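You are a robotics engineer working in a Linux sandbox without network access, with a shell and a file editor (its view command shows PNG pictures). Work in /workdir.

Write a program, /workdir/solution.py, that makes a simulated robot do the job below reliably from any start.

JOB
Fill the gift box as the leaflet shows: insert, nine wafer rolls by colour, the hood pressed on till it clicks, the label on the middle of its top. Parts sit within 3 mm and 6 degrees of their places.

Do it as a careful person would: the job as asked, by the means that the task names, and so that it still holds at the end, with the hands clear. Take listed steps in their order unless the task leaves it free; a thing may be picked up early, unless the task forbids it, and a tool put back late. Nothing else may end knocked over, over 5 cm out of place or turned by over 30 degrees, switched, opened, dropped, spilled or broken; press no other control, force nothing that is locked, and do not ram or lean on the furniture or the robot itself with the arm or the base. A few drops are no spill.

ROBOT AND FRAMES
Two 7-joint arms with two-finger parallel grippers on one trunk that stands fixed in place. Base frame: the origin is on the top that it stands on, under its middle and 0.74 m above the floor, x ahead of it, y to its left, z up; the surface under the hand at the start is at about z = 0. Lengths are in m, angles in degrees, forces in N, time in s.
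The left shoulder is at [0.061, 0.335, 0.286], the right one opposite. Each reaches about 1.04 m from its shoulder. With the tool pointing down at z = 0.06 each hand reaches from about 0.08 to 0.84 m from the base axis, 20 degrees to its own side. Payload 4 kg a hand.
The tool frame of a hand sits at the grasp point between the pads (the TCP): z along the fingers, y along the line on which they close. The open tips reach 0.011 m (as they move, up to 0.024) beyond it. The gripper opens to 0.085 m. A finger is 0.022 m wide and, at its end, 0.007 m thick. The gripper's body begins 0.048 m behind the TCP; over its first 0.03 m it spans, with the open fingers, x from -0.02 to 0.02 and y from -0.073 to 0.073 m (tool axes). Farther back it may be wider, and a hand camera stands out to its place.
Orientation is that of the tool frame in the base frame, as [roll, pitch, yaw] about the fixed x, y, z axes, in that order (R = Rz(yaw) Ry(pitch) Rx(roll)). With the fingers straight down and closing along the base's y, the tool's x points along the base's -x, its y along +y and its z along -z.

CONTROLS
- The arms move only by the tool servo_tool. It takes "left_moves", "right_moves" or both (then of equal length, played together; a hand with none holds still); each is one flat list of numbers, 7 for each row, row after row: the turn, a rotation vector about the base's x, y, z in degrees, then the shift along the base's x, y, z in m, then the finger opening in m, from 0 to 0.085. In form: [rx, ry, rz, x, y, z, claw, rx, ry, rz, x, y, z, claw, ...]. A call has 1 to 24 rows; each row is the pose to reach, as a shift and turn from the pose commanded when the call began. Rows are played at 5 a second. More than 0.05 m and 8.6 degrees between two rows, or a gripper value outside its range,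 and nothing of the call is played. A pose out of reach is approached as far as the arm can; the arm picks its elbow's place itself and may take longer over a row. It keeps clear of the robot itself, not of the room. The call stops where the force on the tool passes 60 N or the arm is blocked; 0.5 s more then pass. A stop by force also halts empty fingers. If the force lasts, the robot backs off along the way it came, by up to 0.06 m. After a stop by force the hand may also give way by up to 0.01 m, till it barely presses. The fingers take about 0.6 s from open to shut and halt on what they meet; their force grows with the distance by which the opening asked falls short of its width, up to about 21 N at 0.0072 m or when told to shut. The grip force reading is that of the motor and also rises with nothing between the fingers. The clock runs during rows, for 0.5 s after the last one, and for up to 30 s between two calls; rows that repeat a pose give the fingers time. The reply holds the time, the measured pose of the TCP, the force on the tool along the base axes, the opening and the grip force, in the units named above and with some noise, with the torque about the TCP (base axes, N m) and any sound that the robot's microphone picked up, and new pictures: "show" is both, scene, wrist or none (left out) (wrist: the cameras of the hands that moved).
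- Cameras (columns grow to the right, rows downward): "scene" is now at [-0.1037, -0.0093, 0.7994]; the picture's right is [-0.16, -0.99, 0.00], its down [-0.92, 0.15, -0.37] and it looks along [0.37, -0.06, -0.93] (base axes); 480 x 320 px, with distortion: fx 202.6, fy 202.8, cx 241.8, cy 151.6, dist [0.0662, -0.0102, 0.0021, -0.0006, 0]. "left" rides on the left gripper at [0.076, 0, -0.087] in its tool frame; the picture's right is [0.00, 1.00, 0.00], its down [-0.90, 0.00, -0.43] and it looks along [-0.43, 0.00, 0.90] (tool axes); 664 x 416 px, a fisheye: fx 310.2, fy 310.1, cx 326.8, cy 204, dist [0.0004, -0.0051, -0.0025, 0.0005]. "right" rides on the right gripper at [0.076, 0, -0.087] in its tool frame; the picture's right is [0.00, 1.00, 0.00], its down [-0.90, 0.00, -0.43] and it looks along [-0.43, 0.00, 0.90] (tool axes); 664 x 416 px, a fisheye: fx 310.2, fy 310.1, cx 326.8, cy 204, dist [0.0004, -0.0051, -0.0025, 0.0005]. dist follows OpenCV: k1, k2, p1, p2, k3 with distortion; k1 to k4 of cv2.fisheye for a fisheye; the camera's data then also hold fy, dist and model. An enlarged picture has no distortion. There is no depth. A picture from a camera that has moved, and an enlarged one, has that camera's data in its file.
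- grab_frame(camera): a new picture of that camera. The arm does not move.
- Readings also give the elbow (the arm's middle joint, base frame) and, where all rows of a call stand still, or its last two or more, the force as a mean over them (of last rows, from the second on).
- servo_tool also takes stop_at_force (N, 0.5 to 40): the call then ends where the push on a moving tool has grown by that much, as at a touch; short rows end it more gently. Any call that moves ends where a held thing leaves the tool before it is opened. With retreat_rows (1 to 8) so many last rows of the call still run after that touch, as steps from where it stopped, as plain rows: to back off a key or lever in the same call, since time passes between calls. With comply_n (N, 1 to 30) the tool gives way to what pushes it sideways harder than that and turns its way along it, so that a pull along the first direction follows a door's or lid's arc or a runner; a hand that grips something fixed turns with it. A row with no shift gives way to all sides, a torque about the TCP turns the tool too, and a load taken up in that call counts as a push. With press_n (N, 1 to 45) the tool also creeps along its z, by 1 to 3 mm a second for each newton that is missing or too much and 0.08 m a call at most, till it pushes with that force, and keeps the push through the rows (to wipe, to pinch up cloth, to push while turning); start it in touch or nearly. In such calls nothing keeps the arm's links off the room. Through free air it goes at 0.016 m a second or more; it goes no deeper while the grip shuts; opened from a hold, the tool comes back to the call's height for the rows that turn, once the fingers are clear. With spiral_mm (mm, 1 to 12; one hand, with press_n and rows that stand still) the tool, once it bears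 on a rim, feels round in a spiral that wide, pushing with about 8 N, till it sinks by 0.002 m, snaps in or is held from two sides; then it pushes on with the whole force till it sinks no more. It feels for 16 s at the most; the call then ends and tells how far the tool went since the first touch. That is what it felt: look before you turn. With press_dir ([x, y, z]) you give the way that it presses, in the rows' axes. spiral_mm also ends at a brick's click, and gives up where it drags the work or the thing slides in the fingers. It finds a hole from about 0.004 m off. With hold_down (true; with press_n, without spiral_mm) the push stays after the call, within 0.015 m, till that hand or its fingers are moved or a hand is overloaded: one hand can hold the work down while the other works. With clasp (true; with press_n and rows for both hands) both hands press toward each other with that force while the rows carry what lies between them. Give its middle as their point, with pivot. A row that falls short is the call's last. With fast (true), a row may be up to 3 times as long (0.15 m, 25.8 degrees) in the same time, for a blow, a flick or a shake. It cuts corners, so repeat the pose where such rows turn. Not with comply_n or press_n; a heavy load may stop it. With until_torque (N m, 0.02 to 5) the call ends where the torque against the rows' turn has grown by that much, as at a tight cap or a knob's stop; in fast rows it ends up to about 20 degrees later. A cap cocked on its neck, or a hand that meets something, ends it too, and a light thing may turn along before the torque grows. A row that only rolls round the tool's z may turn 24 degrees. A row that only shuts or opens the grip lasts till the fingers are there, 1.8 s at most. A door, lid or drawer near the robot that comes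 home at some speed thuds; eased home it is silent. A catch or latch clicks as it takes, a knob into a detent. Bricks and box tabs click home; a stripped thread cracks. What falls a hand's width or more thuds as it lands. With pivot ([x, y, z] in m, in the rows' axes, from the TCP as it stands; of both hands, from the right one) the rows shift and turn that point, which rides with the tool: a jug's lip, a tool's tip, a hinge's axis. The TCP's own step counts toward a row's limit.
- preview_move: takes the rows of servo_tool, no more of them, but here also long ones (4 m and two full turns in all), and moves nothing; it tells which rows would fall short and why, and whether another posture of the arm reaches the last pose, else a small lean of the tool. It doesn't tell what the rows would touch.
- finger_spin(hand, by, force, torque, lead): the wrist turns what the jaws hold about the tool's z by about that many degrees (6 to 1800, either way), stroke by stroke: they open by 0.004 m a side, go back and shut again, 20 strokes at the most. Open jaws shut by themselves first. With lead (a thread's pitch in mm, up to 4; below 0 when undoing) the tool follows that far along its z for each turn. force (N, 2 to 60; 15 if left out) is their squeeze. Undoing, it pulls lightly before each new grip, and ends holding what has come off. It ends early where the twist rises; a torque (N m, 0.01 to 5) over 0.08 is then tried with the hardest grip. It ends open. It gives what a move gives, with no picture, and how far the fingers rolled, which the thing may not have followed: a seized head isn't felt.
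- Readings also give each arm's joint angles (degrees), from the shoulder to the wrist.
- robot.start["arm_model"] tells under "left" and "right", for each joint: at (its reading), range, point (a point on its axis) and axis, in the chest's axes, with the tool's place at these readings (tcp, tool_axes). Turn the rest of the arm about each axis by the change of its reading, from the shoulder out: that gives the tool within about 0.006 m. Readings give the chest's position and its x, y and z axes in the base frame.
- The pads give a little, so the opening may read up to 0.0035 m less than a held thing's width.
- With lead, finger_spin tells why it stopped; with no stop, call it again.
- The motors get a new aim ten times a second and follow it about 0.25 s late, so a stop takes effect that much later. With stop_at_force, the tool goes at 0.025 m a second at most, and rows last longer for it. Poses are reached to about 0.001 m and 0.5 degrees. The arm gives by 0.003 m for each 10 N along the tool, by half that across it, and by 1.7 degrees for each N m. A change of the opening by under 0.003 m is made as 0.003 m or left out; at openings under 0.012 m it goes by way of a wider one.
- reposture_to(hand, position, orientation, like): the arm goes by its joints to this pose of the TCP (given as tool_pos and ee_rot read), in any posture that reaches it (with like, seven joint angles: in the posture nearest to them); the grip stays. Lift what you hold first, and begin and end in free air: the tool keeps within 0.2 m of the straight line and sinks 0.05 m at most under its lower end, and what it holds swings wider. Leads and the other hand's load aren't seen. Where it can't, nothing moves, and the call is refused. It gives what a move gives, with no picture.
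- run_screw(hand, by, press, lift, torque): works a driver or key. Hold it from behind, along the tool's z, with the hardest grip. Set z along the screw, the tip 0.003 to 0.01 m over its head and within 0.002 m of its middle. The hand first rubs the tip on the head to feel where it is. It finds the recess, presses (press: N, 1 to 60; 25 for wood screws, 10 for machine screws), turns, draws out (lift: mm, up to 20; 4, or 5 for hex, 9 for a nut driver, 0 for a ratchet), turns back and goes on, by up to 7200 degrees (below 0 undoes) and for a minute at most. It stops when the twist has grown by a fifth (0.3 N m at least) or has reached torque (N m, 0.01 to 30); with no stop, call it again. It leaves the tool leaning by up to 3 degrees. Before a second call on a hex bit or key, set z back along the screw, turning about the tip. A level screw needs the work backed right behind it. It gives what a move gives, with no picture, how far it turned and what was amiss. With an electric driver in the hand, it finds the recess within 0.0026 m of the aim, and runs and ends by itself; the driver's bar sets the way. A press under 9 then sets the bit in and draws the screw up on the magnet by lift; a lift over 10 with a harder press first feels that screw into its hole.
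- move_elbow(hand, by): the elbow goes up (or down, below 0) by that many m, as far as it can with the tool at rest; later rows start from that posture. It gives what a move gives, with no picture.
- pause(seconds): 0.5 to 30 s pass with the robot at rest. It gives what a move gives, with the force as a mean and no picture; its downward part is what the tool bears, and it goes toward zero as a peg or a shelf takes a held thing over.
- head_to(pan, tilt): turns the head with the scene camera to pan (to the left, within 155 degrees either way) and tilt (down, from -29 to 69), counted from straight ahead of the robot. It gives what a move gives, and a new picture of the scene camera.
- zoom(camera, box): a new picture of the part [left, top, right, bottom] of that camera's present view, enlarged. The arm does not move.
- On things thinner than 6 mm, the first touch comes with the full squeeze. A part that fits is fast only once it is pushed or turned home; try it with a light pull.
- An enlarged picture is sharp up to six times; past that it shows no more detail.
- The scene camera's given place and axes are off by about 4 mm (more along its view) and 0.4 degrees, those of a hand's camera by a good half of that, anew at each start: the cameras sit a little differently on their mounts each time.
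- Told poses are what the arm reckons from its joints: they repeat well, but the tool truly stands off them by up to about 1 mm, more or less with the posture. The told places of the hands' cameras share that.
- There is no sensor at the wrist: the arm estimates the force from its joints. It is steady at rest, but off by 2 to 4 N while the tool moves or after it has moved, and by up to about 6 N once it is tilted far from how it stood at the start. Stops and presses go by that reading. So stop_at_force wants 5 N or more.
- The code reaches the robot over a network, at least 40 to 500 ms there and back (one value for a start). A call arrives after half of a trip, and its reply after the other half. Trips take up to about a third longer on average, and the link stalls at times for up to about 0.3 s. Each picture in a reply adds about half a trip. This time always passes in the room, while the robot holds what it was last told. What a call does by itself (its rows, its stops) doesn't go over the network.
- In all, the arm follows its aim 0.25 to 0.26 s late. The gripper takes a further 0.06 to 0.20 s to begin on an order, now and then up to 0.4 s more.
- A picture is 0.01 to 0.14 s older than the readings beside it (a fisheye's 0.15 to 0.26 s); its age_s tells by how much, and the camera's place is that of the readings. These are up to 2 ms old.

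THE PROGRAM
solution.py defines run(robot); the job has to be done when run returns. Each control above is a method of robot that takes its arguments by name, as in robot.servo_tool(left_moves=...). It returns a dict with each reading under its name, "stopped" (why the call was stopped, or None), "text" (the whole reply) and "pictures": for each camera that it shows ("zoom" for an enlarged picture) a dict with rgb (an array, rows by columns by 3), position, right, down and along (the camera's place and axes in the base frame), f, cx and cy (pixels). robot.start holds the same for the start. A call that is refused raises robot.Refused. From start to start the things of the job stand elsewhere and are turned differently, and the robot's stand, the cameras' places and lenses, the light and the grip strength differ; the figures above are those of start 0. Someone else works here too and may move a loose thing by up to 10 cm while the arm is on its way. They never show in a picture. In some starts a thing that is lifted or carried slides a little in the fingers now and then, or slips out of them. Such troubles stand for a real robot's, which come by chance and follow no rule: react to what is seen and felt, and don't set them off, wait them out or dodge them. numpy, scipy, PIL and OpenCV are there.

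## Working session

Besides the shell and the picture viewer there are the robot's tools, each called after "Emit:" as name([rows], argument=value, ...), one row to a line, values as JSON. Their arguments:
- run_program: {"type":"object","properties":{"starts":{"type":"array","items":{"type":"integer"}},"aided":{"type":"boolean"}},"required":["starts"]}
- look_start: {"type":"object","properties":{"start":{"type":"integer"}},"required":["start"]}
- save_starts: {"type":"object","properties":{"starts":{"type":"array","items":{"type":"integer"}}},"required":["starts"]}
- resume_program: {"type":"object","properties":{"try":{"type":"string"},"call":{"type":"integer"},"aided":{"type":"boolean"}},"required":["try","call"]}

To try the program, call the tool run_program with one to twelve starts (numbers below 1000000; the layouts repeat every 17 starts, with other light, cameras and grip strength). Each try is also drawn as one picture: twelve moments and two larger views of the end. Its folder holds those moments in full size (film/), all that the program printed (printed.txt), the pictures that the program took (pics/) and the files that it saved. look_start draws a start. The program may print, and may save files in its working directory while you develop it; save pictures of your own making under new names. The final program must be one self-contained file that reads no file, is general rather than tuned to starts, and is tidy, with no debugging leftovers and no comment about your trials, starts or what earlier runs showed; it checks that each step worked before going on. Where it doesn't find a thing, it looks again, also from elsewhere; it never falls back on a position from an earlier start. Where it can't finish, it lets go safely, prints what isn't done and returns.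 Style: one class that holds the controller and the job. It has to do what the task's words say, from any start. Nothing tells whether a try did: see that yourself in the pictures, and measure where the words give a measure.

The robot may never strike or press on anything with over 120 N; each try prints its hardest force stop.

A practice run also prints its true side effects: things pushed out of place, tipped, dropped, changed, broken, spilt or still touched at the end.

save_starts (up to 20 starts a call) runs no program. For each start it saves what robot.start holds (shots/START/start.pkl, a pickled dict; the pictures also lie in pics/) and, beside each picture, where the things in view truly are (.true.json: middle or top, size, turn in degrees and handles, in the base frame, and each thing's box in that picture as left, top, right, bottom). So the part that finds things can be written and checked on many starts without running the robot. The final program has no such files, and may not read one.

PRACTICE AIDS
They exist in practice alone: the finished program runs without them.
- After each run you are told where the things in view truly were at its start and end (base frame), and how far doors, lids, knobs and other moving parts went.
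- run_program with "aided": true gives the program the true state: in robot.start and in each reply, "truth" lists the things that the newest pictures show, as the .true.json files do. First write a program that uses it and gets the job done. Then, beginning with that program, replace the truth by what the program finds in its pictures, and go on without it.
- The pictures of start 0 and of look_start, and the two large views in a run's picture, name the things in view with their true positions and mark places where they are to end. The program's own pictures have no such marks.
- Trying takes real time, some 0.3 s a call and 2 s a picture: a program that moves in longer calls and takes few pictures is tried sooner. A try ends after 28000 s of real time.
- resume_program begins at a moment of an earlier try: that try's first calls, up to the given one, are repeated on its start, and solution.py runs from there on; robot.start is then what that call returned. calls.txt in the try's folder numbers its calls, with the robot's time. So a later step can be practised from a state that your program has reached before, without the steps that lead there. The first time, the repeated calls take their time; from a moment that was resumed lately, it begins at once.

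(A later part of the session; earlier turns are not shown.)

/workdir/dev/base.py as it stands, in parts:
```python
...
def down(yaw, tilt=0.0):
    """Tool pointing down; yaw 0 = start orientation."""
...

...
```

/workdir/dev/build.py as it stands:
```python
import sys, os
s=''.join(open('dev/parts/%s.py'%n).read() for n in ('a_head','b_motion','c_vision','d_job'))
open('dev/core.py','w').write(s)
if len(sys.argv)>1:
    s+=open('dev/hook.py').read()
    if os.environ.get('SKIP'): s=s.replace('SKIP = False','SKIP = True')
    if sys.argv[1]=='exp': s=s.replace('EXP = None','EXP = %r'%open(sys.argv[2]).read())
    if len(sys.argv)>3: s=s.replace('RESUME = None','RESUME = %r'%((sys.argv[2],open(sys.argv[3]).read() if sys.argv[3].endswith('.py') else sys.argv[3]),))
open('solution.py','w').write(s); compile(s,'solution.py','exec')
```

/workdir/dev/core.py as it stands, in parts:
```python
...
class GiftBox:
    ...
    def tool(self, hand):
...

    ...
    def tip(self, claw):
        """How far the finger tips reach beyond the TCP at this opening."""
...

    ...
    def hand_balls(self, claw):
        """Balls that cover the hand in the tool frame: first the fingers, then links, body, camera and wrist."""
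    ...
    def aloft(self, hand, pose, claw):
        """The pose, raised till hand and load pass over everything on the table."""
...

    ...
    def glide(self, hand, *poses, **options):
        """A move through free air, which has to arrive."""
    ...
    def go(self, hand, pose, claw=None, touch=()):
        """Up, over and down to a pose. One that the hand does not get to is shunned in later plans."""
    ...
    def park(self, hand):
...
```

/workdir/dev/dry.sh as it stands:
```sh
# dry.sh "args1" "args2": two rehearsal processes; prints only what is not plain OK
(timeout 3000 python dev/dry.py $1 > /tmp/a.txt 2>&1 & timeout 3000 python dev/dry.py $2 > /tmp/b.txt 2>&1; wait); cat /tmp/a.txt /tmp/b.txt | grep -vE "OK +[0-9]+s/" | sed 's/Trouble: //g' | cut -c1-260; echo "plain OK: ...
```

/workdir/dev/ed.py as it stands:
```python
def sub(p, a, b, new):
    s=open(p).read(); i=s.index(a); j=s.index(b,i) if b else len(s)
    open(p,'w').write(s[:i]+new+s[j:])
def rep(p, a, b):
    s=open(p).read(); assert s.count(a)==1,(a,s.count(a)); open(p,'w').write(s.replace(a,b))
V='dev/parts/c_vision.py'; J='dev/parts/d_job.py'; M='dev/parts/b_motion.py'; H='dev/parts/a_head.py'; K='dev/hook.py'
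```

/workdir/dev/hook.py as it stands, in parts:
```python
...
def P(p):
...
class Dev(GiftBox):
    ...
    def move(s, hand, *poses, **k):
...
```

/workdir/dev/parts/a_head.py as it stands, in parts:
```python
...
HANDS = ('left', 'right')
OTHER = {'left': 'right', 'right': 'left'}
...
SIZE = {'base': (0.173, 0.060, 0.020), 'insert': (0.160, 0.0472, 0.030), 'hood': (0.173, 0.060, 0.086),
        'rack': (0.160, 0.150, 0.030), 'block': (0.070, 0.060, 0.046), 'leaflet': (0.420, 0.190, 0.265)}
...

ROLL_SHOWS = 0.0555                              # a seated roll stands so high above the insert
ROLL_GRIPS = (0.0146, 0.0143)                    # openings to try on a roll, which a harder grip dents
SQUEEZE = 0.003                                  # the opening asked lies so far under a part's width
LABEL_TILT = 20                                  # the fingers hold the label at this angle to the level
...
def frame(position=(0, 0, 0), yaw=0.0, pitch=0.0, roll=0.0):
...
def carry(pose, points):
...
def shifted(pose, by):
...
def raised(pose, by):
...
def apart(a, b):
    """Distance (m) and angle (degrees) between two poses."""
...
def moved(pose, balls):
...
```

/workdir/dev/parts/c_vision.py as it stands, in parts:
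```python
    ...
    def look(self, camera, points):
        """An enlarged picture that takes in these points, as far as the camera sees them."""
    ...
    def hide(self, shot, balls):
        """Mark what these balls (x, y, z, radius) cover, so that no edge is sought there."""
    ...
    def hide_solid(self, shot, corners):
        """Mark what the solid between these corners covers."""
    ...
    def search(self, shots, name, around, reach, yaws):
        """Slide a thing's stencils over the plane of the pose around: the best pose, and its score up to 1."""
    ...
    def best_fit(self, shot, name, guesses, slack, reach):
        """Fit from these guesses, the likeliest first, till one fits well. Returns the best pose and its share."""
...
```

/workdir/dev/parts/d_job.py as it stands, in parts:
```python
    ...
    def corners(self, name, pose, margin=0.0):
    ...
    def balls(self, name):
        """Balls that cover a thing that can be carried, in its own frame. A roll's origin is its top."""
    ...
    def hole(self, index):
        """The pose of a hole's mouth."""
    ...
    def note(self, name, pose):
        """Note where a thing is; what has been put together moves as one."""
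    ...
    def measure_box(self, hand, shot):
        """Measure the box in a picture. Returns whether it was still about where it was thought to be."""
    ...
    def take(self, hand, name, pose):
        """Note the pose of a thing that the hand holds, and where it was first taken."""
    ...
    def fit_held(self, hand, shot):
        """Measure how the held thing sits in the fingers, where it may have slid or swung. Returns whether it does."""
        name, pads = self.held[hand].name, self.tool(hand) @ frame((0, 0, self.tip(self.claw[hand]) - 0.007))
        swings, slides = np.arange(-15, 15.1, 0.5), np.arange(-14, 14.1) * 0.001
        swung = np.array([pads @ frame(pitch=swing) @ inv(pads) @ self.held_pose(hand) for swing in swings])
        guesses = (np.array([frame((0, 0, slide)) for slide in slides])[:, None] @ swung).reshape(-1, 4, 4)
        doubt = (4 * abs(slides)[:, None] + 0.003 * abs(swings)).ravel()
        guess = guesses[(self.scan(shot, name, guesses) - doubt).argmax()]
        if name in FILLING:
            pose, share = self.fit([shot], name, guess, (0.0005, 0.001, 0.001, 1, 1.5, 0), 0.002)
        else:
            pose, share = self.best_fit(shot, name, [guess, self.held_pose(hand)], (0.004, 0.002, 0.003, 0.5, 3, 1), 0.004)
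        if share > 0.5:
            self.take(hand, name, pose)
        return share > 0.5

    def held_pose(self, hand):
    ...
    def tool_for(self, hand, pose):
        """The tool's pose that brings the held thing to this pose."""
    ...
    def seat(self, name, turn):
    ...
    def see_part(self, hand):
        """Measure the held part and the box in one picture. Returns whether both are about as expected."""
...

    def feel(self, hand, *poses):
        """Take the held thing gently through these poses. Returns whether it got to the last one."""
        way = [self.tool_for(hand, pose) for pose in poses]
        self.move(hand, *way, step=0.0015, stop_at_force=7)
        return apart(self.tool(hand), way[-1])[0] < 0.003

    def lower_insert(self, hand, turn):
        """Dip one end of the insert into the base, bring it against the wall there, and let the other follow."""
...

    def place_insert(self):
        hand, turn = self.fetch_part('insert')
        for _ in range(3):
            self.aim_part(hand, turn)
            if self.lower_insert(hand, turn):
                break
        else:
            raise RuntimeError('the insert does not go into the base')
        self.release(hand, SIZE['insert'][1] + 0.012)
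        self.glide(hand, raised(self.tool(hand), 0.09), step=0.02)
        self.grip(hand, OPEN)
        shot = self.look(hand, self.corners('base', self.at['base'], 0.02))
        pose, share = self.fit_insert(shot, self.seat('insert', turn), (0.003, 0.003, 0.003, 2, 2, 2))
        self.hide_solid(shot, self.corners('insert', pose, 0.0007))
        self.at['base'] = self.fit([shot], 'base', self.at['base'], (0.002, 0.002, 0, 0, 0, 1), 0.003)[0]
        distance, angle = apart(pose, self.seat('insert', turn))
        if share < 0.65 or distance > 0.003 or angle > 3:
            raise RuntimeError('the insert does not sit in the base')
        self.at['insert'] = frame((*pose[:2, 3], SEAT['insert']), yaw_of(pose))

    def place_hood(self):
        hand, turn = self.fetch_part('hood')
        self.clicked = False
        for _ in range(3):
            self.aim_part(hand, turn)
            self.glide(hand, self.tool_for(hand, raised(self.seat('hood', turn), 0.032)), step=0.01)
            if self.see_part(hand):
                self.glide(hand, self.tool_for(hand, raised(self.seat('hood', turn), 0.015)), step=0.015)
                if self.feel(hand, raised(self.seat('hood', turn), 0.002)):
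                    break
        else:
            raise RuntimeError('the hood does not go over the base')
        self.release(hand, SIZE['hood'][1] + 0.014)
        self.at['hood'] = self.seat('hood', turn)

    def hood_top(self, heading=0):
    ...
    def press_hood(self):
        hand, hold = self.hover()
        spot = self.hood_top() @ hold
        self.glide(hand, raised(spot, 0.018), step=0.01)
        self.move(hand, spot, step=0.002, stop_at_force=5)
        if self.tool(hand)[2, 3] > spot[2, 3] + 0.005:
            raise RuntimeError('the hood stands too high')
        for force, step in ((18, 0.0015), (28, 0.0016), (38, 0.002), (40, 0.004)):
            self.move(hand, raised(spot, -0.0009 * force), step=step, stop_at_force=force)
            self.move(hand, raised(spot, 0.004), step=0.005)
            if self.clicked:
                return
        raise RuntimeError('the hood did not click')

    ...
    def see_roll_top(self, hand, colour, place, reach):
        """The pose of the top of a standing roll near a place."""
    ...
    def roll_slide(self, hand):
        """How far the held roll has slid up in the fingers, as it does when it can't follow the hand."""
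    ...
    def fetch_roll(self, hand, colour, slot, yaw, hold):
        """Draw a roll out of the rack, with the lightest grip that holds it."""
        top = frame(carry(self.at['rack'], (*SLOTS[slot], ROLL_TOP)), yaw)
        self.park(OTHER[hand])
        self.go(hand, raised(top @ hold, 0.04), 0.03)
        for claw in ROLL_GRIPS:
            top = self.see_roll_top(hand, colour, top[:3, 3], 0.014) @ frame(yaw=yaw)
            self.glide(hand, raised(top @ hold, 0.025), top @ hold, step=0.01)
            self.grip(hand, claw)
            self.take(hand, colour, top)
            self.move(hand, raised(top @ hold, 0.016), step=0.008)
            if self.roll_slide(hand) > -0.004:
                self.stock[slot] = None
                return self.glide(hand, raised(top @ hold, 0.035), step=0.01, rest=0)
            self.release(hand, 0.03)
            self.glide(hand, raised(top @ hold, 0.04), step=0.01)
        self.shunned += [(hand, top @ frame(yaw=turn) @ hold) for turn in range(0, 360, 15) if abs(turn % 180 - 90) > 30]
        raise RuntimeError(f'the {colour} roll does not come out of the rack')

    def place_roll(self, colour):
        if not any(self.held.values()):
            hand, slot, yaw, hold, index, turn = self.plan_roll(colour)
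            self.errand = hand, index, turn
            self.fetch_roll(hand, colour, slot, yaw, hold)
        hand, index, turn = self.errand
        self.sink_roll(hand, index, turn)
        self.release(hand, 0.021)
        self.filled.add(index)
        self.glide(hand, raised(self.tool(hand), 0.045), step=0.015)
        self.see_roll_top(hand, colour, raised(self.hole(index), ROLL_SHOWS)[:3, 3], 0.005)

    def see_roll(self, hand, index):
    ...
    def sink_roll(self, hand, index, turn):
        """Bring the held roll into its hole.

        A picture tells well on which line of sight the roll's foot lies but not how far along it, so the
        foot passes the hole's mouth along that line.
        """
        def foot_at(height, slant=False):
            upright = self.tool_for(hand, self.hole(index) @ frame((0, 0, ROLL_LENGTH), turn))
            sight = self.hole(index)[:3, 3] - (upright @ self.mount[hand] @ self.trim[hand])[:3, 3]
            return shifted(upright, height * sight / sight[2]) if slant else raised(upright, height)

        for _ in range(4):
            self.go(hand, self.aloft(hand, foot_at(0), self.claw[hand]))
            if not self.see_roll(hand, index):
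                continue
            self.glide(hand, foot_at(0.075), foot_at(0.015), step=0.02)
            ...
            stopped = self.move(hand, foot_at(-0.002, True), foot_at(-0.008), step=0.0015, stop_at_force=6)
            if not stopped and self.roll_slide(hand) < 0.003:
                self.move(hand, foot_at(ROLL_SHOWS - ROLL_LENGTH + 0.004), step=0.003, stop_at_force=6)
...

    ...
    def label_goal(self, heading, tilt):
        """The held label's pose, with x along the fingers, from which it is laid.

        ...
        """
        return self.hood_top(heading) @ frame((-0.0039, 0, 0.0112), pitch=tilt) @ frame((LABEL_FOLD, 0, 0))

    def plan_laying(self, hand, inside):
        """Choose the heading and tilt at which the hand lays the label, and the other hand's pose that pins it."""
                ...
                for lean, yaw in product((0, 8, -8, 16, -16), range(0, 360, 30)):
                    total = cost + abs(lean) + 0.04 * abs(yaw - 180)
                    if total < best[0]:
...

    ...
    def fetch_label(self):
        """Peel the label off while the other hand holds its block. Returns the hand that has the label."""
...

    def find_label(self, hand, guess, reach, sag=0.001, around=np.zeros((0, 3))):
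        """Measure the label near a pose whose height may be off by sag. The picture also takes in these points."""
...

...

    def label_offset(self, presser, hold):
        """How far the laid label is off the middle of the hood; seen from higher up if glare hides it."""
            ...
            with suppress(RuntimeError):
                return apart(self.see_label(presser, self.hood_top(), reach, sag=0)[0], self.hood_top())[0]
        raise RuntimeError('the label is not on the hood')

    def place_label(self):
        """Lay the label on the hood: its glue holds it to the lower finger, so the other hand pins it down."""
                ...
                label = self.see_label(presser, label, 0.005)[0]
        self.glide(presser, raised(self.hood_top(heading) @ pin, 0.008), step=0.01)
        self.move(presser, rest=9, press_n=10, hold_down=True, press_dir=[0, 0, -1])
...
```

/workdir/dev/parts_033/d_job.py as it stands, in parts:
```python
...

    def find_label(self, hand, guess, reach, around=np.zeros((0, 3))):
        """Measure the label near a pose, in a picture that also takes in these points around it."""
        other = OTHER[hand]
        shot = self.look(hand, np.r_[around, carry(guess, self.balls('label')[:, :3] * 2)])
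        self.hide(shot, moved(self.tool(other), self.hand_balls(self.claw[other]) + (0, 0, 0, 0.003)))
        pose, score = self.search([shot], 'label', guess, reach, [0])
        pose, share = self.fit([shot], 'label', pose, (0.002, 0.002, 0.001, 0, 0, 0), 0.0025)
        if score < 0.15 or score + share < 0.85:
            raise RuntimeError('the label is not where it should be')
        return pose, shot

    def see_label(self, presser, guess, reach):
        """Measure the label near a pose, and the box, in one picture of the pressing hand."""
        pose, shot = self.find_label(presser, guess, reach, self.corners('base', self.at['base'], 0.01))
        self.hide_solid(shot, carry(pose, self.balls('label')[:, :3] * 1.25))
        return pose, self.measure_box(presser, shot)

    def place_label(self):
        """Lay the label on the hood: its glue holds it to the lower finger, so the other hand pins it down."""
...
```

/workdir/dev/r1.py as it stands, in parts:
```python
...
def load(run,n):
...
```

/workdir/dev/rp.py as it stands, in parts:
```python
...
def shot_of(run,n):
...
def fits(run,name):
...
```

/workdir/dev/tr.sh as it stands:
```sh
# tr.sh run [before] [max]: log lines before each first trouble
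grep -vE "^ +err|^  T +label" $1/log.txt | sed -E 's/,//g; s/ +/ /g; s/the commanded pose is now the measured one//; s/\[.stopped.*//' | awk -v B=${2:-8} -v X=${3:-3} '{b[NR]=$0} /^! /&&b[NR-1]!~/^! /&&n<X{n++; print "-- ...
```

```bash
cd /workdir; cat > /tmp/e.py <<'E'
exec(open('dev/ed.py').read())
rep(J,"if self.roll_slide(hand) > -0.004:","if self.roll_slide(hand) > -0.008:")
rep(J,"self.roll_slide(hand) < 0.003:","self.roll_slide(hand) < 0.004:")
rep(H,"ROLL_GRIPS = (0.0146, 0.0143)","ROLL_GRIPS = (0.0144, 0.0142)")
E
python /tmp/e.py; for r in 042_start32 048_start1008; do bash dev/tr.sh runs/$r 5 1 150; grep "T trouble" runs/$r/log.txt | head -1 | cut -c1-200; done; grep "T trouble" runs/048_start1032/log.txt | head -1 | cut -c1-200; sed -n '/def obstacles/,$p' dev/parts/b_motion.py
```

```text
-----
 #46 110s ser r [205.8 350.8 39.8] [-179.8 0.1 64.5] F [-0.3 -0.9 -1.6] g 61.2 0.0 {'stop_at_force': 10} 
 #47 112s ser r [205.8 350.9 40.1] [-179.8 0.1 64.5] F [-0.5 -0.8 -1.2] g 46.7 5.5 
 #48 113s ser r [205.7 351.5 60.6] [-179.8 0.0 64.5] F [1.5 -2.4 -2.2] g 46.7 5.1 
> aim_part #48 ['right' 180]
 #49 114s ser r [205.6 351.0 138.4] [-179.8 -0.1 64.4] F [0.4 -1.4 -0.5] g 44.0 0.1 STOP stopped in row 4 (right hand): the held thing left the tool; 
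! aim_part: the right hand did not get through: stopped in row 4 (right hand): the held thing left the tool; 
  T trouble  base [237, 52, 10] yaw 152.0 tilt 0 z [0, 20] | nsert [192, 324, 15] yaw 69.0 tilt 0 z [0, 30] |  roll [215, -118, 48] yaw -90.0 tilt 0 z [5, 90] |  roll [215, -170, 48] yaw -90.0 tilt 0 
-----
> aim_part #47 ['right' 0]
 #48 119s ser r [177.5 235.3 167.6] [-179.6 -15.2 74.8] F [-0.9 1.0 0.2] g 46.8 7.3 
 #49 120s rep r [177.8 235.5 218.1] [-179.6 -15.2 74.8] F [-0.7 1.4 -0.9] g 46.8 8.0 [76 30 -2 84 2 49 -5] 
 HEARD reposture_to ['heard'] ['heard: thud']
 #50 122s rep r [195.3 232.1 215.6] [-179.9 -15.1 85.5] F [-1.2 1.3 -0.3] g 44.4 0.1 [73 30 -2 84 -1 50 11] STOP stopped (right hand): the held thing 
! aim_part: the right arm was stopped: stopped (right hand): the held thing left the tool; 
  T trouble  base [265, 66, 10] yaw -173.0 tilt 0 z [0, 20] | nsert [197, 291, 15] yaw -97.0 tilt 0 z [0, 30] |  roll [215, -68, 48] yaw -90.0 tilt 0 z [5, 90] |  roll [215, -120, 48] yaw -90.0 tilt 0
  T trouble  base [241, 54, 10] yaw 10.0 tilt 0 z [0, 20] | nsert [203, 153, 15] yaw -9.0 tilt 0 z [0, 30] |  roll [215, -68, 48] yaw -90.0 tilt 0 z [5, 90] |  roll [215, -120, 48] yaw -90.0 tilt 0 z 
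    def obstacles(self):
        """Boxes to keep clear of: the pose of each one's middle, and its half sizes."""
        boxes = {'table': (frame((0, 0, -1)), (3, 3, 1)), 'mast': (frame((-0.02, 0, 0)), (0.06, 0.035, 0.9))}
        for hand, yaw in product(HANDS, (0, 45, 90, 135)):
            boxes[hand, yaw] = (frame(self.arm[hand].shoulder * (1, 1, 0), yaw), (0.061, 0.0253, 0.33))
        for name in ('base', 'insert', 'hood', 'rack', 'block'):
            if name in self.at:
                boxes[name] = (self.at[name], np.multiply(SIZE[name], (0.5, 0.5, 1)))
        if any(self.stock):
            boxes['stock'] = (self.at['rack'], (0.061, 0.061, ROLL_TOP))
        if self.filled:
            boxes['filling'] = (self.at['base'], (0.075, 0.023, ROLL_TOP))
        if 'leaflet' in self.at:
            slope = self.at['leaflet'] @ frame((0, -0.095, 0), roll=-22) @ frame((0, 0.04, 0))
            boxes['leaflet'] = (slope, (0.215, 0.04, 0.3))
            boxes['shelf'] = (self.at['leaflet'] @ frame((0, 0.35, 1.2)), (2, 0.48, 0.48))
        else:
            boxes['leaflet'] = (frame((0.9, 0, 0)), (0.5, 1, SIZE['leaflet'][2]))
        # The room's side wall isn't measured, so the arms stay near the things and their own stands.
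        edge = min([-0.49] + [pose[1, 3] - 0.3 for name, pose in self.at.items() if name == 'rack'])
        boxes['wall'] = (frame((0, edge - 1, 0)), (3, 1, 3))
        return boxes

    def gaps(self, hand, joints, claw, touch=(), rival=None):
        """The arm's distance from each obstacle and from the other arm. Fingers and load may touch some."""
        balls, near = self.arm_balls(hand, joints, claw), len(self.load[hand]) + FINGERS
        gaps = [clearance(balls[near:] if name in touch else balls, *box) for name, box in self.obstacles().items()]
        other = OTHER[hand]
        rival = self.arm_balls(other, self.joints(other), self.claw[other]) if rival is None else rival
        return np.array(gaps + [between(balls, rival[len(self.load[other])::2])])

    def posture(self, hand, pose, claw, touch=(), rival=None):
        """The best joint angles for a pose, after a cost that grows as reach and room get tight."""
        best = (np.inf, None)
        for joints in self.inverse(hand, pose):
            gaps = self.gaps(hand, joints, claw, touch, rival)
            cost = 40 * (ramp(gaps, 0.04, 0) ** 2).sum() + 1000 * (gaps < 0.002).sum() + 0.04 * abs(joints[4]) \
                + 0.5 * max(0, 25 - abs(joints[5])) + 0.5 * max(0, 45 - joints[3]) + 0.5 * max(0, joints[3] - 136) \
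                + 0.3 * max(0, abs(joints[6]) - 160)
            if cost < best[0]:
                best = (cost, joints)
        return best

    def aloft(self, hand, pose, claw):
        """The pose, raised till hand and load pass over everything on the table."""
        balls = moved(pose, np.r_[self.load[hand], self.hand_balls(claw)])
        return raised(pose, max(0, CEILING + 0.025 - (balls[:, 2] - balls[:, 3]).min()))

    def effort(self, hand, pose, claw, touch=(), rival=None, rise=0.12):
        """The cost of working at a pose that is approached from straight above."""
        cost, joints = self.posture(hand, pose, claw, touch, rival)
        if joints is None:
            return np.inf
        above = [q for q in self.inverse(hand, raised(pose, rise)) if abs(q - joints).max() < 70]
        failed = sum(side == hand and norm((pose - other)[:2, 3]) < 0.025 and apart(pose, other)[1] < 12
                     for side, other in self.shunned)
        return cost + 60 * failed + (0 if above else np.inf)

    # ------------------------------------------------------------------ moving

    def call(self, control, **arguments):
        reply = getattr(self.robot, control)(**arguments)
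        self.reading.update(reply)
        self.clicked |= any(text.startswith('heard') and ('snap' in text or 'click' in text)
                            for text in reply['text'].splitlines())
        return reply

    def commanded(self, hand):
        """The pose from which the robot counts the next rows."""
        pose = self.tool(hand)
        pose[:3, 3] = self.aim[hand]
        return pose

    def move(self, hand, *poses, claw=None, step=0.035, rest=2, **options):
        """Take the tool through poses in straight lines. Returns why it stopped short, or None."""
        self.claw[hand] = self.claw[hand] if claw is None else claw
        path = [self.commanded(hand)]
        for pose in poses:
            distance, angle = apart(path[-1], pose)
            count = int(max(distance / step, angle / 7)) + 1
            path += [blend(path[-1], pose, (i + 1) / count) for i in range(count)]
        path += [path[-1]] * rest
        for first in range(0, len(path) - 1, 24):
            start, rows = path[first], []
            for pose in path[first + 1:first + 25]:
                rows += [*Rotation.from_matrix(pose[:3, :3] @ start[:3, :3].T).as_rotvec(degrees=True),
                         *(pose[:3, 3] - start[:3, 3]), self.claw[hand]]
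            reply = self.call('servo_tool', **{hand + '_moves': [float(v) for v in rows]}, **options)
            if reply['stopped']:
                break
        astray = reply['stopped'] or 'press_n' in options or apart(path[-1], self.tool(hand))[0] > 0.0012
        self.aim[hand] = (self.tool(hand) if astray else path[-1])[:3, 3]
        return reply['stopped']

    def glide(self, hand, *poses, **options):
        """A move through free air, which has to arrive."""
        stopped = self.move(hand, *poses, **options)
        if stopped or (poses and apart(self.tool(hand), poses[-1])[0] > 0.006):
            raise RuntimeError(f'the {hand} hand did not get through: {stopped or "out of reach"}')

    def grip(self, hand, claw):
        return self.move(hand, claw=claw, rest=5)

    def rise(self, hand):
        high = self.aloft(hand, self.tool(hand), self.claw[hand])
        if apart(high, self.tool(hand))[0] > 0.004:
            self.glide(hand, high, step=0.025, rest=0)

    def swing(self, hand, pose, joints, splits=2):
        """Go by the joints to a pose: in halves if the robot refuses the whole way, and at last by the servo."""
        angles = Rotation.from_matrix(pose[:3, :3]).as_euler('xyz', degrees=True)
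        try:
            reply = self.call('reposture_to', hand=hand, position=pose[:3, 3].tolist(),
                              orientation=angles.tolist(), like=joints.tolist())
        except self.robot.Refused:
            if not splits:
                way = np.linspace(self.joints(hand), joints, 6)[1:-1]
                return self.glide(hand, *[self.forward(hand, stage)[1] for stage in way], pose)
            halfway = (self.joints(hand) + joints) / 2
            self.swing(hand, self.forward(hand, halfway)[1], halfway, splits - 1)
            return self.swing(hand, pose, joints, splits - 1)
        self.aim[hand] = (self.tool(hand) if reply['stopped'] else pose)[:3, 3]
        if reply['stopped']:
            raise RuntimeError(f'the {hand} arm was stopped: {reply["stopped"]}')

    def headroom(self, hand, route, least):
        """The least room on a way through these joint angles; what is near at its start may stay so."""
        room, grace = np.inf, np.maximum(0.02 - self.gaps(hand, route[0], self.claw[hand]), 0)
        for start, end in zip(route, route[1:]):
            for joints in np.linspace(start, end, int(abs(end - start).max() / 8) + 3)[1:]:
                balls = self.arm_balls(hand, joints, self.claw[hand])
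                room = min(room, (self.gaps(hand, joints, self.claw[hand]) + grace).min(),
                           (balls[:, 2] - balls[:, 3]).min() - CEILING + 0.01)
                if room < least:
                    return room
        return room

    def routes(self, hand, pose, like):
        """Ways to a pose as lists of stops (pose, joint angles): the direct one first, then detours."""
        def stop_at(place, near):
            answers = self.inverse(hand, place)
            return (place, min(answers, key=lambda q: abs(q - near).sum())) if answers else None

        here, now, goal = self.tool(hand), self.joints(hand), stop_at(pose, like)
        if goal is None:
            raise RuntimeError(f'the {hand} arm does not reach')
        yield [goal]
        for by in (0.05, 0.12, 0.22):
            yield [stop_at(raised(here, by), now), stop_at(raised(pose, by), like), goal]
        for share, turn in product((0.5, 0.2, 0.8), (0, 90, -90)):
            middle = now + share * (goal[1] - now)
            middle[1:] = 0, 0, 85, 0, 90, np.clip(middle[6] + turn, -170, 170)
            yield [(self.forward(hand, middle)[1], middle), goal]
        chance = np.random.default_rng(0)
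        for _ in range(200):
            middle = now + chance.uniform(0, 1, 7) * (goal[1] - now) + chance.normal(0, (25, 15, 0, 15, 10, 10, 0))
            place = self.forward(hand, middle)[1]
            if place[2, 3] < 0.55:
                yield [stop_at(place, middle), goal]

    def travel(self, hand, pose, like):
        """Go by the joints to a pose high over the table, by a detour where the direct way is tight."""
        best = (0, None)
        for route in filter(all, self.routes(hand, pose, like)):
            room = self.headroom(hand, [self.joints(hand)] + [joints for _, joints in route], best[0] + 0.003)
            if room > best[0] + 0.003:
                best = (room, route)
            if best[0] > 0.015:
                break
        if best[1] is None:
            raise RuntimeError(f'the {hand} arm has no free way')
        for place, joints in best[1]:
            self.swing(hand, place, joints)

    def go(self, hand, pose, claw=None, touch=()):
        """Up, over and down to a pose. One that the hand does not get to is shunned in later plans."""
        claw = self.claw[hand] if claw is None else claw
        joints = self.posture(hand, pose, claw, touch)[1]
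        self.shunned.append((hand, pose))
        if joints is None:
            raise RuntimeError(f'the {hand} arm does not reach')
        self.rise(hand)
        if abs(claw - self.claw[hand]) > 0.003:
            self.move(hand, claw=claw, rest=1)
        self.travel(hand, self.aloft(hand, pose, claw), joints)
        self.glide(hand, pose, step=0.025)
        self.shunned.pop()

    def parked(self, hand):
        """Balls that cover the arm in its parking place."""
        return self.arm_balls(hand, self.inverse(hand, frame(*PARK[hand]) @ DOWN)[0], OPEN)

    def park(self, hand):
        pose = frame(*PARK[hand]) @ DOWN
        if apart(self.tool(hand), pose)[0] > 0.02:
            self.go(hand, pose)
```

```bash
cd /workdir; sed -n 574,606p /tmp/l.txt | cut -c1-165; sed -n '/def inverse/,/def tip/p' dev/parts/b_motion.py
```

```text
 z356 fit hood 0.71 [237.9 55.3 43.5|-0.2 -1.2 -170.6] d [0.9 0.1 -4.4|0.1 -1.0 -0.1] 
 z356 fit hood 0.46 [238.2 57.5 31.6|0.0 -1.2 -170.5] d [0.3 -2.0 -1.3|0.3 -1.0 0.0] 
 z356 fit hood 0.71 [237.9 55.3 43.5|-0.2 -1.2 -170.6] d [0.9 0.2 -9.4|0.1 -1.0 -0.1] 
 z356 fit hood 0.54 [246.6 56.7 43.2|-0.1 -0.5 -170.7] d [-0.9 0.1 -0.2|0.2 -6.4 -0.1] 
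 z356 fit hood 0.43 [246.9 57.7 38.1|-0.2 4.2 -171.5] d [-1.4 -0.8 -0.4|0.2 -1.6 -1.0] 
 z356 fit hood 0.54 [246.6 56.7 43.2|-0.1 -0.5 -170.7] d [-0.4 0.1 -5.2|0.2 -6.4 -0.1] 
 z356 fit hood 0.42 [246.9 57.8 37.7|-0.2 4.0 -171.5] d [-1.9 -0.9 4.2|0.2 -1.9 -0.9] 
 z356 fit hood 0.54 [246.5 56.7 43.2|-0.1 -0.5 -170.7] d [0.1 0.1 -10.1|0.2 -6.4 -0.1] 
 z356 fit hood 0.71 [236.5 55.1 43.2|-0.2 -0.5 -170.7] d [-4.5 0.1 0.4|0.1 5.6 -0.1] 
 z356 fit hood 0.54 [236.8 56.5 35.7|-0.0 -6.3 -169.6] d [-5.2 -1.2 -2.0|0.4 -0.1 0.9] 
 z356 fit hood 0.71 [236.5 55.1 43.2|-0.2 -0.5 -170.7] d [-5.0 0.1 -4.6|0.1 5.7 -0.1] 
 z356 fit hood 0.54 [236.8 56.5 35.4|-0.0 -6.5 -169.7] d [-4.8 -1.2 2.7|0.4 -0.4 0.9] 
 z356 fit hood 0.57 [235.1 54.8 43.9|-0.1 -1.7 -170.5] d [-4.0 0.2 -9.0|0.3 4.5 0.0] 
 z356 fit hood 0.32 [255.5 58.3 42.3|-0.3 8.2 -172.2] d [-2.7 -0.0 -2.7|0.3 -3.6 -1.7] 
 z356 fit hood 0.32 [255.6 58.5 41.4|-0.3 7.6 -172.1] d [-3.7 -0.2 1.3|0.3 -4.3 -1.5] 
 z356 fit hood 0.31 [254.7 57.8 44.4|-0.4 8.8 -172.3] d [-1.3 0.4 -5.4|0.2 -3.1 -1.7] 
 z356 fit hood 0.33 [254.5 59.2 36.8|-0.2 5.3 -171.7] d [-2.8 -1.0 1.8|0.3 -6.5 -1.1] 
 z356 fit hood 0.34 [251.9 56.2 51.1|-0.7 9.1 -172.4] d [1.3 1.5 -3.1|0.0 -2.8 -1.8] 
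 z356 fit hood 0.36 [222.0 52.9 42.4|-0.4 -10.8 -168.8] d [3.0 -0.1 -2.6|0.3 1.3 1.7] 
 z356 fit hood 0.41 [221.5 53.8 36.9|-0.2 -7.2 -169.5] d [3.1 -1.1 -3.1|0.3 5.0 1.1] 
 z356 fit insert 0.86 [238.9 52.2 4.2|0.0 0.0 -169.6] d [1.0 1.8 0.2|0.0 0.0 0.5] 
 #357 644s ser l [239.8 50.5 109.2] [179.2 -1.8 10.3] F [-2.6 1.7 12.6] g 60.0 18.1 
! place_hood: the left hand did not get through: out of reach
 T trouble base [235 44 10] yaw 13.0 tilt 0 z [0 20] | nsert [234 43 19] yaw -167.0 tilt 0 z [4 34] | roll [222 28 46] yaw -77.0 tilt 0 z [4 89] | roll [295 69 46] y
> let_go #358 []
> put_down #358 ['left']
 #359 646s ser l [238.3 51.2 196.1] [179.5 -1.7 10.5] F [-1.5 -0.6 -0.8] g 60.0 17.5 
! put_down: the left hand did not get through: out of reach
! let_go: the left hand did not get through: out of reach
> let_go #359 []
> put_down #359 ['left']
 #360 647s ser l [238.0 51.7 202.5] [179.4 -1.7 10.4] F [-0.6 0.1 -1.3] g 60.0 17.4 
 #361 654s rep l [311.6 328.5 202.6] [179.8 -1.4 -36.0] F [-1.2 -1.0 0.1] g 60.0 17.7 [11 0 12 128 -1 50 37] 
    def inverse(self, hand, pose):
        """Joint angles for a pose, with the elbow straight above the line from shoulder to wrist."""
        arm = self.arm[hand]
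        upper, fore, wrist = np.diff(arm.points[1::2, 2])
        aside = arm.points[5, 1] - arm.points[0, 1]
        x, y, z = pose[:3, 3] - wrist * pose[:3, 2] - arm.shoulder
        out = np.sqrt(max(x * x + y * y - aside * aside, 1e-9))
        cosine = (out * out + z * z - upper * upper - fore * fore) / (2 * upper * fore)
        if abs(cosine) > 0.96 or out < 0.06:
            return []
        swing, bend = np.arctan2(y, x) - np.arctan2(aside, out), np.arccos(cosine)
        lean = np.arctan2(out, z) - np.arctan2(fore * np.sin(bend), upper + fore * cosine)
        rest = frame(yaw=np.degrees(swing), pitch=np.degrees(lean + bend))[:3, :3].T @ pose[:3, :3] @ arm.tool.T
        a, b, c = np.arctan2(rest[1, 2], rest[0, 2]), np.arccos(np.clip(rest[2, 2], -1, 1)), np.arctan2(rest[2, 1], -rest[2, 0])
        answers = [(np.degrees([swing, lean, 0, bend, *twists]) * np.round(arm.axes.sum(1)) + 180) % 360 - 180
                   for twists in ((a, b, c), (a + np.pi, -b, c + np.pi))]
        margin = np.array([20, 5, 0, 3, 10, 4, 4])
        return [q for q in answers if (q > arm.limits[:, 0] + margin).all() and (q < arm.limits[:, 1] - margin).all()]

    def tip(self, claw):
```

```bash
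cd /workdir; cat dev/lb.py | head -30; python dev/lb.py runs/042_* runs/048_* 2>&1 | cut -c1-150
```

```text
import re,sys,glob,numpy as np
def num(t): return [float(x) for x in re.findall(r'-?\d+\.?\d*',t)]
for run in sys.argv[1:]:
    L=open(run+'/log.txt').read().split('\n')
    i=[k for k,l in enumerate(L) if l.startswith('> place_label')]
    if not i: continue
    L=L[i[-1]:]; T=[num(l) for l in L if l.startswith('  T  label') and 'hood' in l]
    F=[(l.split()[0],l.split()[2],num(l[l.index('fit'):])) for l in L if re.match(r'  z\d+ fit (label|insert)',l)]
    held=[f for f in F if f[1]=='label' and f[2][3]>104]
    if not held: continue
    hd=held[-1][2][6]; tilt=held[-1][2][5]; u=np.array([np.cos(np.radians(hd)),np.sin(np.radians(hd))]); v=np.array([-u[1],u[0]])
    out=[]; last=None
    for z,n,f in F:
        if n=='label' and (last is None or last[0]!=z or f[0]>last[1][0]): last=(z,f)
        elif n=='insert' and last and last[0]==z: d=np.array(last[1][1:3])-f[1:3]; out.append('%.1f/%.1f z%.0f'%(d@u,d@v,last[1][3]))
    t=['%.0f/%.0f y%.0f t%.0f'%((np.array(x[:2])-x[7:9])@u,(np.array(x[:2])-x[7:9])@v,(x[3]-hd+90+90)%180-90,x[4]) for x in T[-4:]]
    print(run[5:].replace('start',''),'tilt %.0f'%tilt,'fits',' | '.join(out[-3:]),' T',' | '.join(t))
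042_29 tilt 20 fits 3.1/-0.9 z108 | 0.3/0.3 z97 | -1.3/-0.7 z94  T 5/1 y1 t26 | 1/0 y1 t2 | 1/0 y1 t1 | 1/1 y1 t0
042_30 tilt 20 fits 3.2/-0.5 z107 | 1.2/0.6 z97 | 1.2/0.6 z97  T 5/0 y-3 t25 | -1/1 y-3 t1 | 0/1 y-3 t1 | -1/1 y-3 t0
042_31 tilt 20 fits 3.4/-0.1 z108 | 0.5/-0.4 z97 | 0.3/-0.5 z97  T 5/-0 y2 t22 | 1/0 y3 t1 | 1/0 y3 t1 | 1/0 y3 t0
042_32 tilt 20 fits 4.5/-0.6 z108 | 0.6/1.0 z97 | 0.2/0.8 z97  T 4/1 y0 t23 | -1/-0 y0 t2 | -1/0 y0 t2 | -1/-0 y0 t0
042_33 tilt 20 fits 2.5/0.6 z108 | -0.9/0.6 z97 | -2.8/-0.0 z94  T 4/1 y-2 t25 | -0/1 y-2 t3 | -0/1 y-2 t2 | -0/1 y-2 t0
042_34 tilt 20 fits 3.8/-0.1 z108 | 0.4/-0.1 z98 | 0.3/0.2 z97  T 5/-0 y0 t26 | 1/-1 y0 t2 | 1/-1 y0 t2 | 1/-1 y0 t0
042_35 tilt 20 fits 3.0/0.7 z108 | 0.3/0.3 z97 | -2.5/0.3 z96  T 6/-0 y3 t29 | 1/0 y4 t20 | 0/0 y4 t0 | 0/0 y4 t0
042_37 tilt 30 fits 3.0/-1.1 z111 | -0.0/-2.8 z96 | 0.1/-2.9 z97  T 4/-1 y7 t25 | 0/-1 y8 t19 | -1/-1 y8 t19 | -1/-2 y11 t3
042_38 tilt 20 fits 3.8/0.1 z107 | 1.4/-0.3 z97 | 1.3/-0.3 z97  T 5/0 y7 t21 | 1/0 y6 t2 | 1/0 y6 t2 | 1/0 y6 t0
042_39 tilt 20 fits 2.9/1.0 z108 | 0.3/0.9 z97 | -1.1/0.7 z95  T 5/-0 y2 t25 | 1/1 y2 t17 | 0/0 y2 t2 | -1/1 y2 t0
042_40 tilt 20 fits 3.3/-0.3 z108 | -0.0/-0.3 z97 | 0.1/-0.2 z97  T 5/1 y-0 t26 | 0/0 y-0 t2 | 0/0 y-0 t2 | 0/0 y-0 t0
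048_1008 tilt 20 fits 3.4/-0.8 z107 | 0.2/-0.5 z96 | 1.1/0.0 z96  T 5/0 y9 t28 | 3/0 y11 t33 | 3/0 y11 t33 | 2/-1 y11 t2
048_1015 tilt 20 fits 3.6/0.2 z108 | 0.5/1.3 z96 | 0.2/1.1 z96  T 5/2 y-2 t26 | -0/1 y-3 t2 | -0/1 y-3 t2 | -0/1 y-3 t0
048_1026 tilt 20 fits 3.3/0.3 z108 | 0.1/-0.4 z96 | 0.1/-0.0 z96  T 4/-0 y5 t22 | 1/1 y6 t3 | 1/1 y6 t3 | 0/0 y6 t0
048_1031 tilt 20 fits 2.8/0.0 z108 | -0.5/0.4 z96 | -0.5/0.6 z96  T 6/-0 y-3 t25 | 1/1 y-3 t3 | 1/1 y-3 t3 | 1/1 y-3 t0
048_1032 tilt 20 fits 5.5/-2.1 z148 | 3.6/0.4 z108 | -0.3/-0.2 z96  T 6/0 y3 t26 | 0/1 y3 t1 | 0/1 y3 t1 | 0/1 y3 t0
048_1044 tilt 20 fits 3.4/-1.5 z109 | 2.1/-1.3 z96 | 2.0/-1.2 z96  T 7/-1 y2 t12 | 4/-2 y2 t12 | 4/-2 y2 t12 | 4/-2 y2 t0
048_1063 tilt 20 fits 3.8/-0.5 z108 | -0.2/-0.0 z96 | -0.8/0.5 z96  T 4/0 y-4 t24 | -0/1 y-4 t2 | -0/1 y-4 t2 | -1/-0 y-4 t0
048_1075 tilt 20 fits 3.8/-0.7 z108 | -0.3/-0.7 z96 | -0.3/-0.7 z96  T 5/0 y3 t24 | -1/-0 y3 t1 | -1/-0 y3 t1 | 0/0 y3 t0
048_1082 tilt 20 fits 3.1/-0.6 z107 | -0.7/-0.7 z96 | -0.8/-0.6 z96  T 5/-1 y3 t30 | -0/-1 y4 t0 | -0/-1 y4 t0 | -0/-1 y4 t0
048_1094 tilt 20 fits 3.3/0.6 z108 | 0.1/0.2 z96 | -0.1/0.3 z96  T 6/1 y-0 t31 | 0/1 y-0 t1 | 0/1 y-0 t1 | -1/1 y-0 t0
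048_1097 tilt 20 fits 4.1/-1.0 z108 | 0.5/-0.7 z96 | 0.6/-0.6 z96  T 5/-1 y1 t24 | 0/0 y1 t2 | 0/0 y1 t2 | 0/0 y1 t0
048_36 tilt 20 fits 4.0/0.5 z107 | 0.4/0.0 z96 | 0.4/0.1 z96  T 6/0 y7 t29 | 0/0 y5 t3 | 0/0 y5 t3 | 0/0 y5 t0
```

```bash
cd /workdir; cat > /tmp/e.py <<'E'
exec(open('dev/ed.py').read())
# label: plane by the holder's kinematics
rep(J,"frame((-0.0039, 0, 0.0112), pitch=tilt)","frame((-0.0031, 0, 0.0136), pitch=tilt)")
sub(J,"    def find_label","    def label_offset",'''    def find_label(self, hand, guess, reach, around=np.zeros((0, 3))):
        """Measure the label in the plane of a pose near it. The picture also takes in these points."""
        other = OTHER[hand]
        shot = self.look(hand, np.r_[around, carry(guess, self.balls('label')[:, :3] * 2)])
        self.hide(shot, moved(self.tool(other), self.hand_balls(self.claw[other]) + (0, 0, 0, 0.003)))
        pose, score = self.search([shot], 'label', guess, reach, [0])
        pose, share = self.best_fit(shot, 'label', [pose, guess], (0.002, 0.002, 0, 0, 0, 0), 0.0025)
        if max(score, 0.1) + share < 0.75:
            raise RuntimeError('the label is not where it should be')
        return pose, shot

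    def see_label(self, presser, guess, reach):
        """Measure the label near a pose, and the box, in one picture. Also tells whether the box has stayed."""
        pose, shot = self.find_label(presser, guess, reach, self.corners('base', self.at['base'], 0.01))
        self.hide_solid(shot, carry(pose, self.balls('label')[:, :3] * 1.25))
        return pose, self.measure_box(presser, shot)

''')
rep(J,"self.hood_top(), reach, sag=0)[0]","self.hood_top(), reach)[0]")
sub(J,"    def place_label","        self.glide(presser, raised(self.hood_top(heading) @ pin, 0.008)",'''    def aim_label(self, hand):
        """Hold the label just over the hood. Returns its heading, and the other hand's pose that pins it.

        The two arms' readings differ a little, so the label is steered by what the pinning hand sees.
        """
        presser = OTHER[hand]
        for _ in range(3):
            self.park(presser)
            plan = self.plan_laying(hand, self.held[hand].inside)[1]
            if plan is None:
                raise RuntimeError('the hands cannot meet over the hood')
            heading, tilt, pin = plan
            self.go(hand, self.aloft(hand, self.tool_for(hand, self.label_goal(heading, tilt)), 0))
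            self.go(presser, raised(self.hood_top(heading) @ pin, 0.12), 0)
            for reach, height in ((0.015, 0.004 + 0.0005 * (tilt - LABEL_TILT)), (0.005, 0)):
                label, stayed = self.see_label(presser, self.held_pose(hand), reach)
                if not stayed:
                    break
                self.take(hand, 'label', label)
                self.glide(hand, self.tool_for(hand, raised(self.label_goal(heading, tilt), height)), step=0.008)
                self.glide(presser, raised(self.hood_top(heading) @ pin, 0.06), step=0.02)
            else:
                return heading, pin
        raise RuntimeError('the box does not stay in its place')

    def place_label(self):
        """Lay the label on the hood: its glue holds it to the lower finger, so the other hand pins it down."""
        hand = next((hand for hand in HANDS if self.held[hand]), None) or self.fetch_label()
        presser = OTHER[hand]
        heading, pin = self.aim_label(hand)
''')
rep(J,"total = cost + abs(lean) + 0.04 * abs(yaw - 180)","total = cost + abs(lean) + 0.15 * abs(yaw - 180)")
# hood: dip one end first, like the insert
sub(J,"    def feel(self","    def place_insert",'''    def feel(self, hand, *poses, step=0.0015):
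        """Take the held thing gently through these poses. Returns whether it got to the last one."""
        way = [self.tool_for(hand, pose) for pose in poses]
        self.move(hand, *way, step=step, stop_at_force=7)
        return apart(self.tool(hand), way[-1])[0] < 0.002

    def lower_part(self, hand, turn):
        """Dip one end of the held part past the base's rim, bring it against the wall, and let the other follow."""
        name = self.held[hand].name
        end = frame((SIZE[name][0] / 2, 0, 0))
        way = [self.seat(name, turn) @ end @ frame((along, 0, height), pitch=tilt) @ inv(end)
               for along, height, tilt in DIP[name]]
        self.glide(hand, self.tool_for(hand, way[0]), step=0.015)
        self.at['base'] = shifted(self.at['base'], DIP[name][-1][0] * way[-1][:3, 0])
        if name == 'hood':
            self.at['insert'] = shifted(self.at['insert'], DIP[name][-1][0] * way[-1][:3, 0])
        return self.feel(hand, *way[1:])

''')
rep(J,"self.lower_insert(hand, turn)","self.lower_part(hand, turn)")
rep(J,"""        self.at['base'] = shifted(self.at['base'], DIP[name][-1][0] * way[-1][:3, 0])
        if name == 'hood':
            self.at['insert'] = shifted(self.at['insert'], DIP[name][-1][0] * way[-1][:3, 0])
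""","""        self.note('base', shifted(self.at['base'], DIP[name][-1][0] * way[-1][:3, 0]))
""")
sub(J,"            self.glide(hand, self.tool_for(hand, raised(self.seat('hood', turn), 0.032))","        else:",'''            if self.feel(hand, raised(self.seat('hood', turn), 0.032), step=0.005) \\
                    and self.see_part(hand) and self.lower_part(hand, turn):
                break
''')
rep(J,"spot[2, 3] + 0.005:","spot[2, 3] + 0.004:")
rep(H,"ROLL_SHOWS =","""# How a part goes onto the base: its leading end's shift along the base and height over its seat, and its tilt.
DIP = {'insert': ((-0.003, 0.021, 3.5), (-0.003, 0.011, 3.5), (0.0025, 0.011, 3.5), (0.0015, 0.011, 0), (0.0015, 0.0008, 0)),
       'hood': ((0.003, 0.016, 3.5), (0.003, 0.005, 3.5), (-0.003, 0.005, 3.5), (-0.0021, 0.005, 0), (-0.0021, 0.002, 0))}

ROLL_SHOWS =""")
E
python /tmp/e.py; python dev/build.py; cat > dev/h1.py <<'E'
"""held insert / hood with injected slides"""
import sys; argv=sys.argv; sys.argv=argv[:1]
exec(open('dev/r1.py').read())
rng=np.random.default_rng(0); r=[]
for run in sorted(glob.glob('runs/04[28]_*')):
    seen=set()
    for n,name,share,pose,guess in fits(run,'insert|hood'):
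        if n in seen or pose[2,3]<.03: continue
        seen.add(n); g,s=shot_of(run,n); g.held=pickle.load(open('%s/z%03d.pkl'%(run,n),'rb'))['held']; hand=s.camera
        if not g.held.get(hand) or g.held[hand].name!=name: continue
        P0=g.held_pose(hand); pads=g.tool(hand)@frame((0,0,g.tip(g.claw[hand])-0.007))
        ok0=g.fit_held(hand,s); ref=g.held_pose(hand); d0=inv(P0)@ref
        if not ok0 or apart(P0,ref)[0]>.003: print('moved',run[5:],n,name,ok0,P(d0))
        for k in range(3):
            sw,sl=rng.uniform(-10,10),rng.uniform(-.009,.009)
            g.take(hand,name,raised(pads@frame(pitch=sw)@inv(pads)@P0,sl)); ok=g.fit_held(hand,s); d,a=apart(ref,g.held_pose(hand))
            r.append((name=='hood',ok,d*1000,a))
            if d>.003 or not ok: print(run[5:],n,name,'inj %.1f %.1f'%(sw,sl*1000),ok,P(inv(ref)@g.held_pose(hand)))
r=np.array(r,float)
for h in (0,1):
    a=r[r[:,0]==h]; print(h,len(a),(a[:,1]==0).sum(),np.percentile(a[:,2],[50,90,99]),np.percentile(a[:,3],[50,90,99]))
E
python dev/h1.py | tail -30 | cut -c1-130
```

```text
moved 042_start29 53 insert True [-3.1 -0.1 -1.3|0.2 0.4 -0.1]
moved 042_start34 59 insert True [-2.1 -0.1 -2.7|0.3 5.5 -0.2]
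moved 042_start35 288 hood False [0.0 0.0 0.0|0.0 0.0 -0.0]
042_start35 288 hood inj -9.8 -2.4 False [11.0 0.0 -1.5|0.0 -9.8 -0.0]
042_start35 288 hood inj -8.4 2.7 False [9.4 0.0 3.4|0.0 -8.4 -0.0]
042_start35 288 hood inj -4.5 3.6 False [5.1 0.0 3.8|0.0 -4.5 -0.0]
moved 042_start39 284 hood True [-0.1 -0.0 -4.7|0.1 0.7 0.4]
moved 048_start1008 310 hood True [0.2 0.2 -6.9|-0.1 0.5 -0.3]
moved 048_start1032 389 hood True [0.0 0.0 -7.1|-0.0 -0.7 0.1]
moved 048_start1032 398 hood True [5.9 -0.6 -0.0|-0.3 -4.8 -0.2]
moved 048_start1063 51 insert True [-0.7 -0.5 -3.9|0.0 0.6 0.1]
moved 048_start1082 306 hood True [-1.2 0.3 -4.3|-0.0 0.5 0.0]
0 81 0 [0.005 0.019 0.037] [0.002 0.008 0.017]
1 165 3 [0.005 0.016 7.69 ] [0.004 0.013 5.929]
```

```bash
cd /workdir; cat > dev/h2.py <<'E'
import sys; argv=sys.argv; sys.argv=argv[:1]
exec(open('dev/r1.py').read())
r=[]
for run in sorted(glob.glob(argv[1])):
    seen=set()
    for n,name,share,pose,guess in fits(run,'insert|hood'):
        if n in seen or pose[2,3]<.03: continue
        seen.add(n); g,s=shot_of(run,n); g.held=pickle.load(open('%s/z%03d.pkl'%(run,n),'rb'))['held']; hand=s.camera
        if not g.held.get(hand) or g.held[hand].name!=name: continue
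        t=[t for t in g.truth if name in t['name']][0]
        P0=g.held_pose(hand); ok=g.fit_held(hand,s); P1=g.held_pose(hand)
        e=[(np.array(t['centre'])-carry(p,(0,0,SIZE[name][2]/2)))@p[:3,:3]*1000 for p in (P0,P1)]
        r.append((name=='hood',*e[0],*e[1]))
        if norm(e[0]-e[1])>3 or norm(e[1])>3.5: print(run[5:],n,name,ok,'true-prior',e[0].round(1),'true-fit',e[1].round(1),'tilt',t['tilt'],'%.1f'%np.degrees(np.arccos(P1[2,2])))
r=np.array(r,float)
for h in (0,1):
    a=r[r[:,0]==h][:,1:]; print(h,len(a),a.mean(0),a.std(0))
E
python dev/h2.py 'runs/04[28]_*' | cut -c1-150
```

```text
042_start29 53 insert True true-prior [-0.1  0.9  0.8] true-fit [2.8 1.1 2.1] tilt 0 0.5
042_start39 284 hood True true-prior [ 1.5 -0.1 -3.6] true-fit [ 1.  -0.   1.1] tilt 0 0.8
048_start1008 310 hood True true-prior [ 0.5  0.2 -6.7] true-fit [-0.1 -0.1  0.2] tilt 0 0.2
048_start1032 389 hood True true-prior [-0.9  0.2 -6.6] true-fit [-0.4  0.1  0.5] tilt 0 0.8
048_start1063 51 insert True true-prior [ 0.1 -0.5 -3.1] true-fit [ 0.6 -0.1  0.8] tilt 0 0.6
048_start1082 306 hood True true-prior [-0.3 -0.2 -3.7] true-fit [ 0.6 -0.5  0.6] tilt 0 0.6
048_start1094 293 hood True true-prior [ 0.6 -1.   1. ] true-fit [-2.6 -0.8  1.4] tilt 1 1.5
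0 27 [-0.317 -0.108  0.002  0.087 -0.041  0.507] [0.689 0.481 0.818 1.103 0.485 0.518]
1 55 [-0.026  0.082  0.178 -0.029  0.067  0.709] [0.678 0.55  1.619 0.769 0.513 0.45 ]
```

```bash
cd /workdir; cat > /tmp/e.py <<'E'
exec(open('dev/ed.py').read())
rep(J,"""        self.filled.add(index)
        self.glide(hand, raised(self.tool(hand), 0.045), step=0.015)
        self.see_roll_top(hand, colour, raised(self.hole(index), ROLL_SHOWS)[:3, 3], 0.005)
""","""        for _ in range(2):
            self.glide(hand, raised(self.tool(hand), 0.045), step=0.015)
            with suppress(RuntimeError):
                self.see_roll_top(hand, colour, raised(self.hole(index), ROLL_SHOWS)[:3, 3], 0.005)
                return self.filled.add(index)
        raise RuntimeError(f'the {colour} roll does not stand in its hole')
""")
rep(J,"self.roll_slide(hand) < 0.004:","abs(self.roll_slide(hand)) < 0.004:")
rep(J,"""        if share > 0.5:
            self.take(hand, name, pose)
        return share > 0.5""","""        if share > 0.48:
            self.take(hand, name, pose)
        return share > 0.48""")
E
python /tmp/e.py; python dev/build.py dev; timeout 500 bash dev/dry.sh "0 3" "7 12" 2>&1 | tail -12 | cut -c1-200
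```

```text
    with contextlib.redirect_stdout(out): g.run()
                                          ~~~~~^^
  File "<string>", line 1582, in run
  File "<string>", line 1568, in attempt
  File "<string>", line 1297, in place_rolls
  File "<string>", line 1246, in place_roll
  File "<string>", line 1234, in fetch_roll
  File "<string>", line 1221, in roll_slide
  File "<string>", line 678, in scan
  File "<string>", line 509, in eye
AttributeError: 'NoneType' object has no attribute 'told'
plain OK: 0 of 26
```

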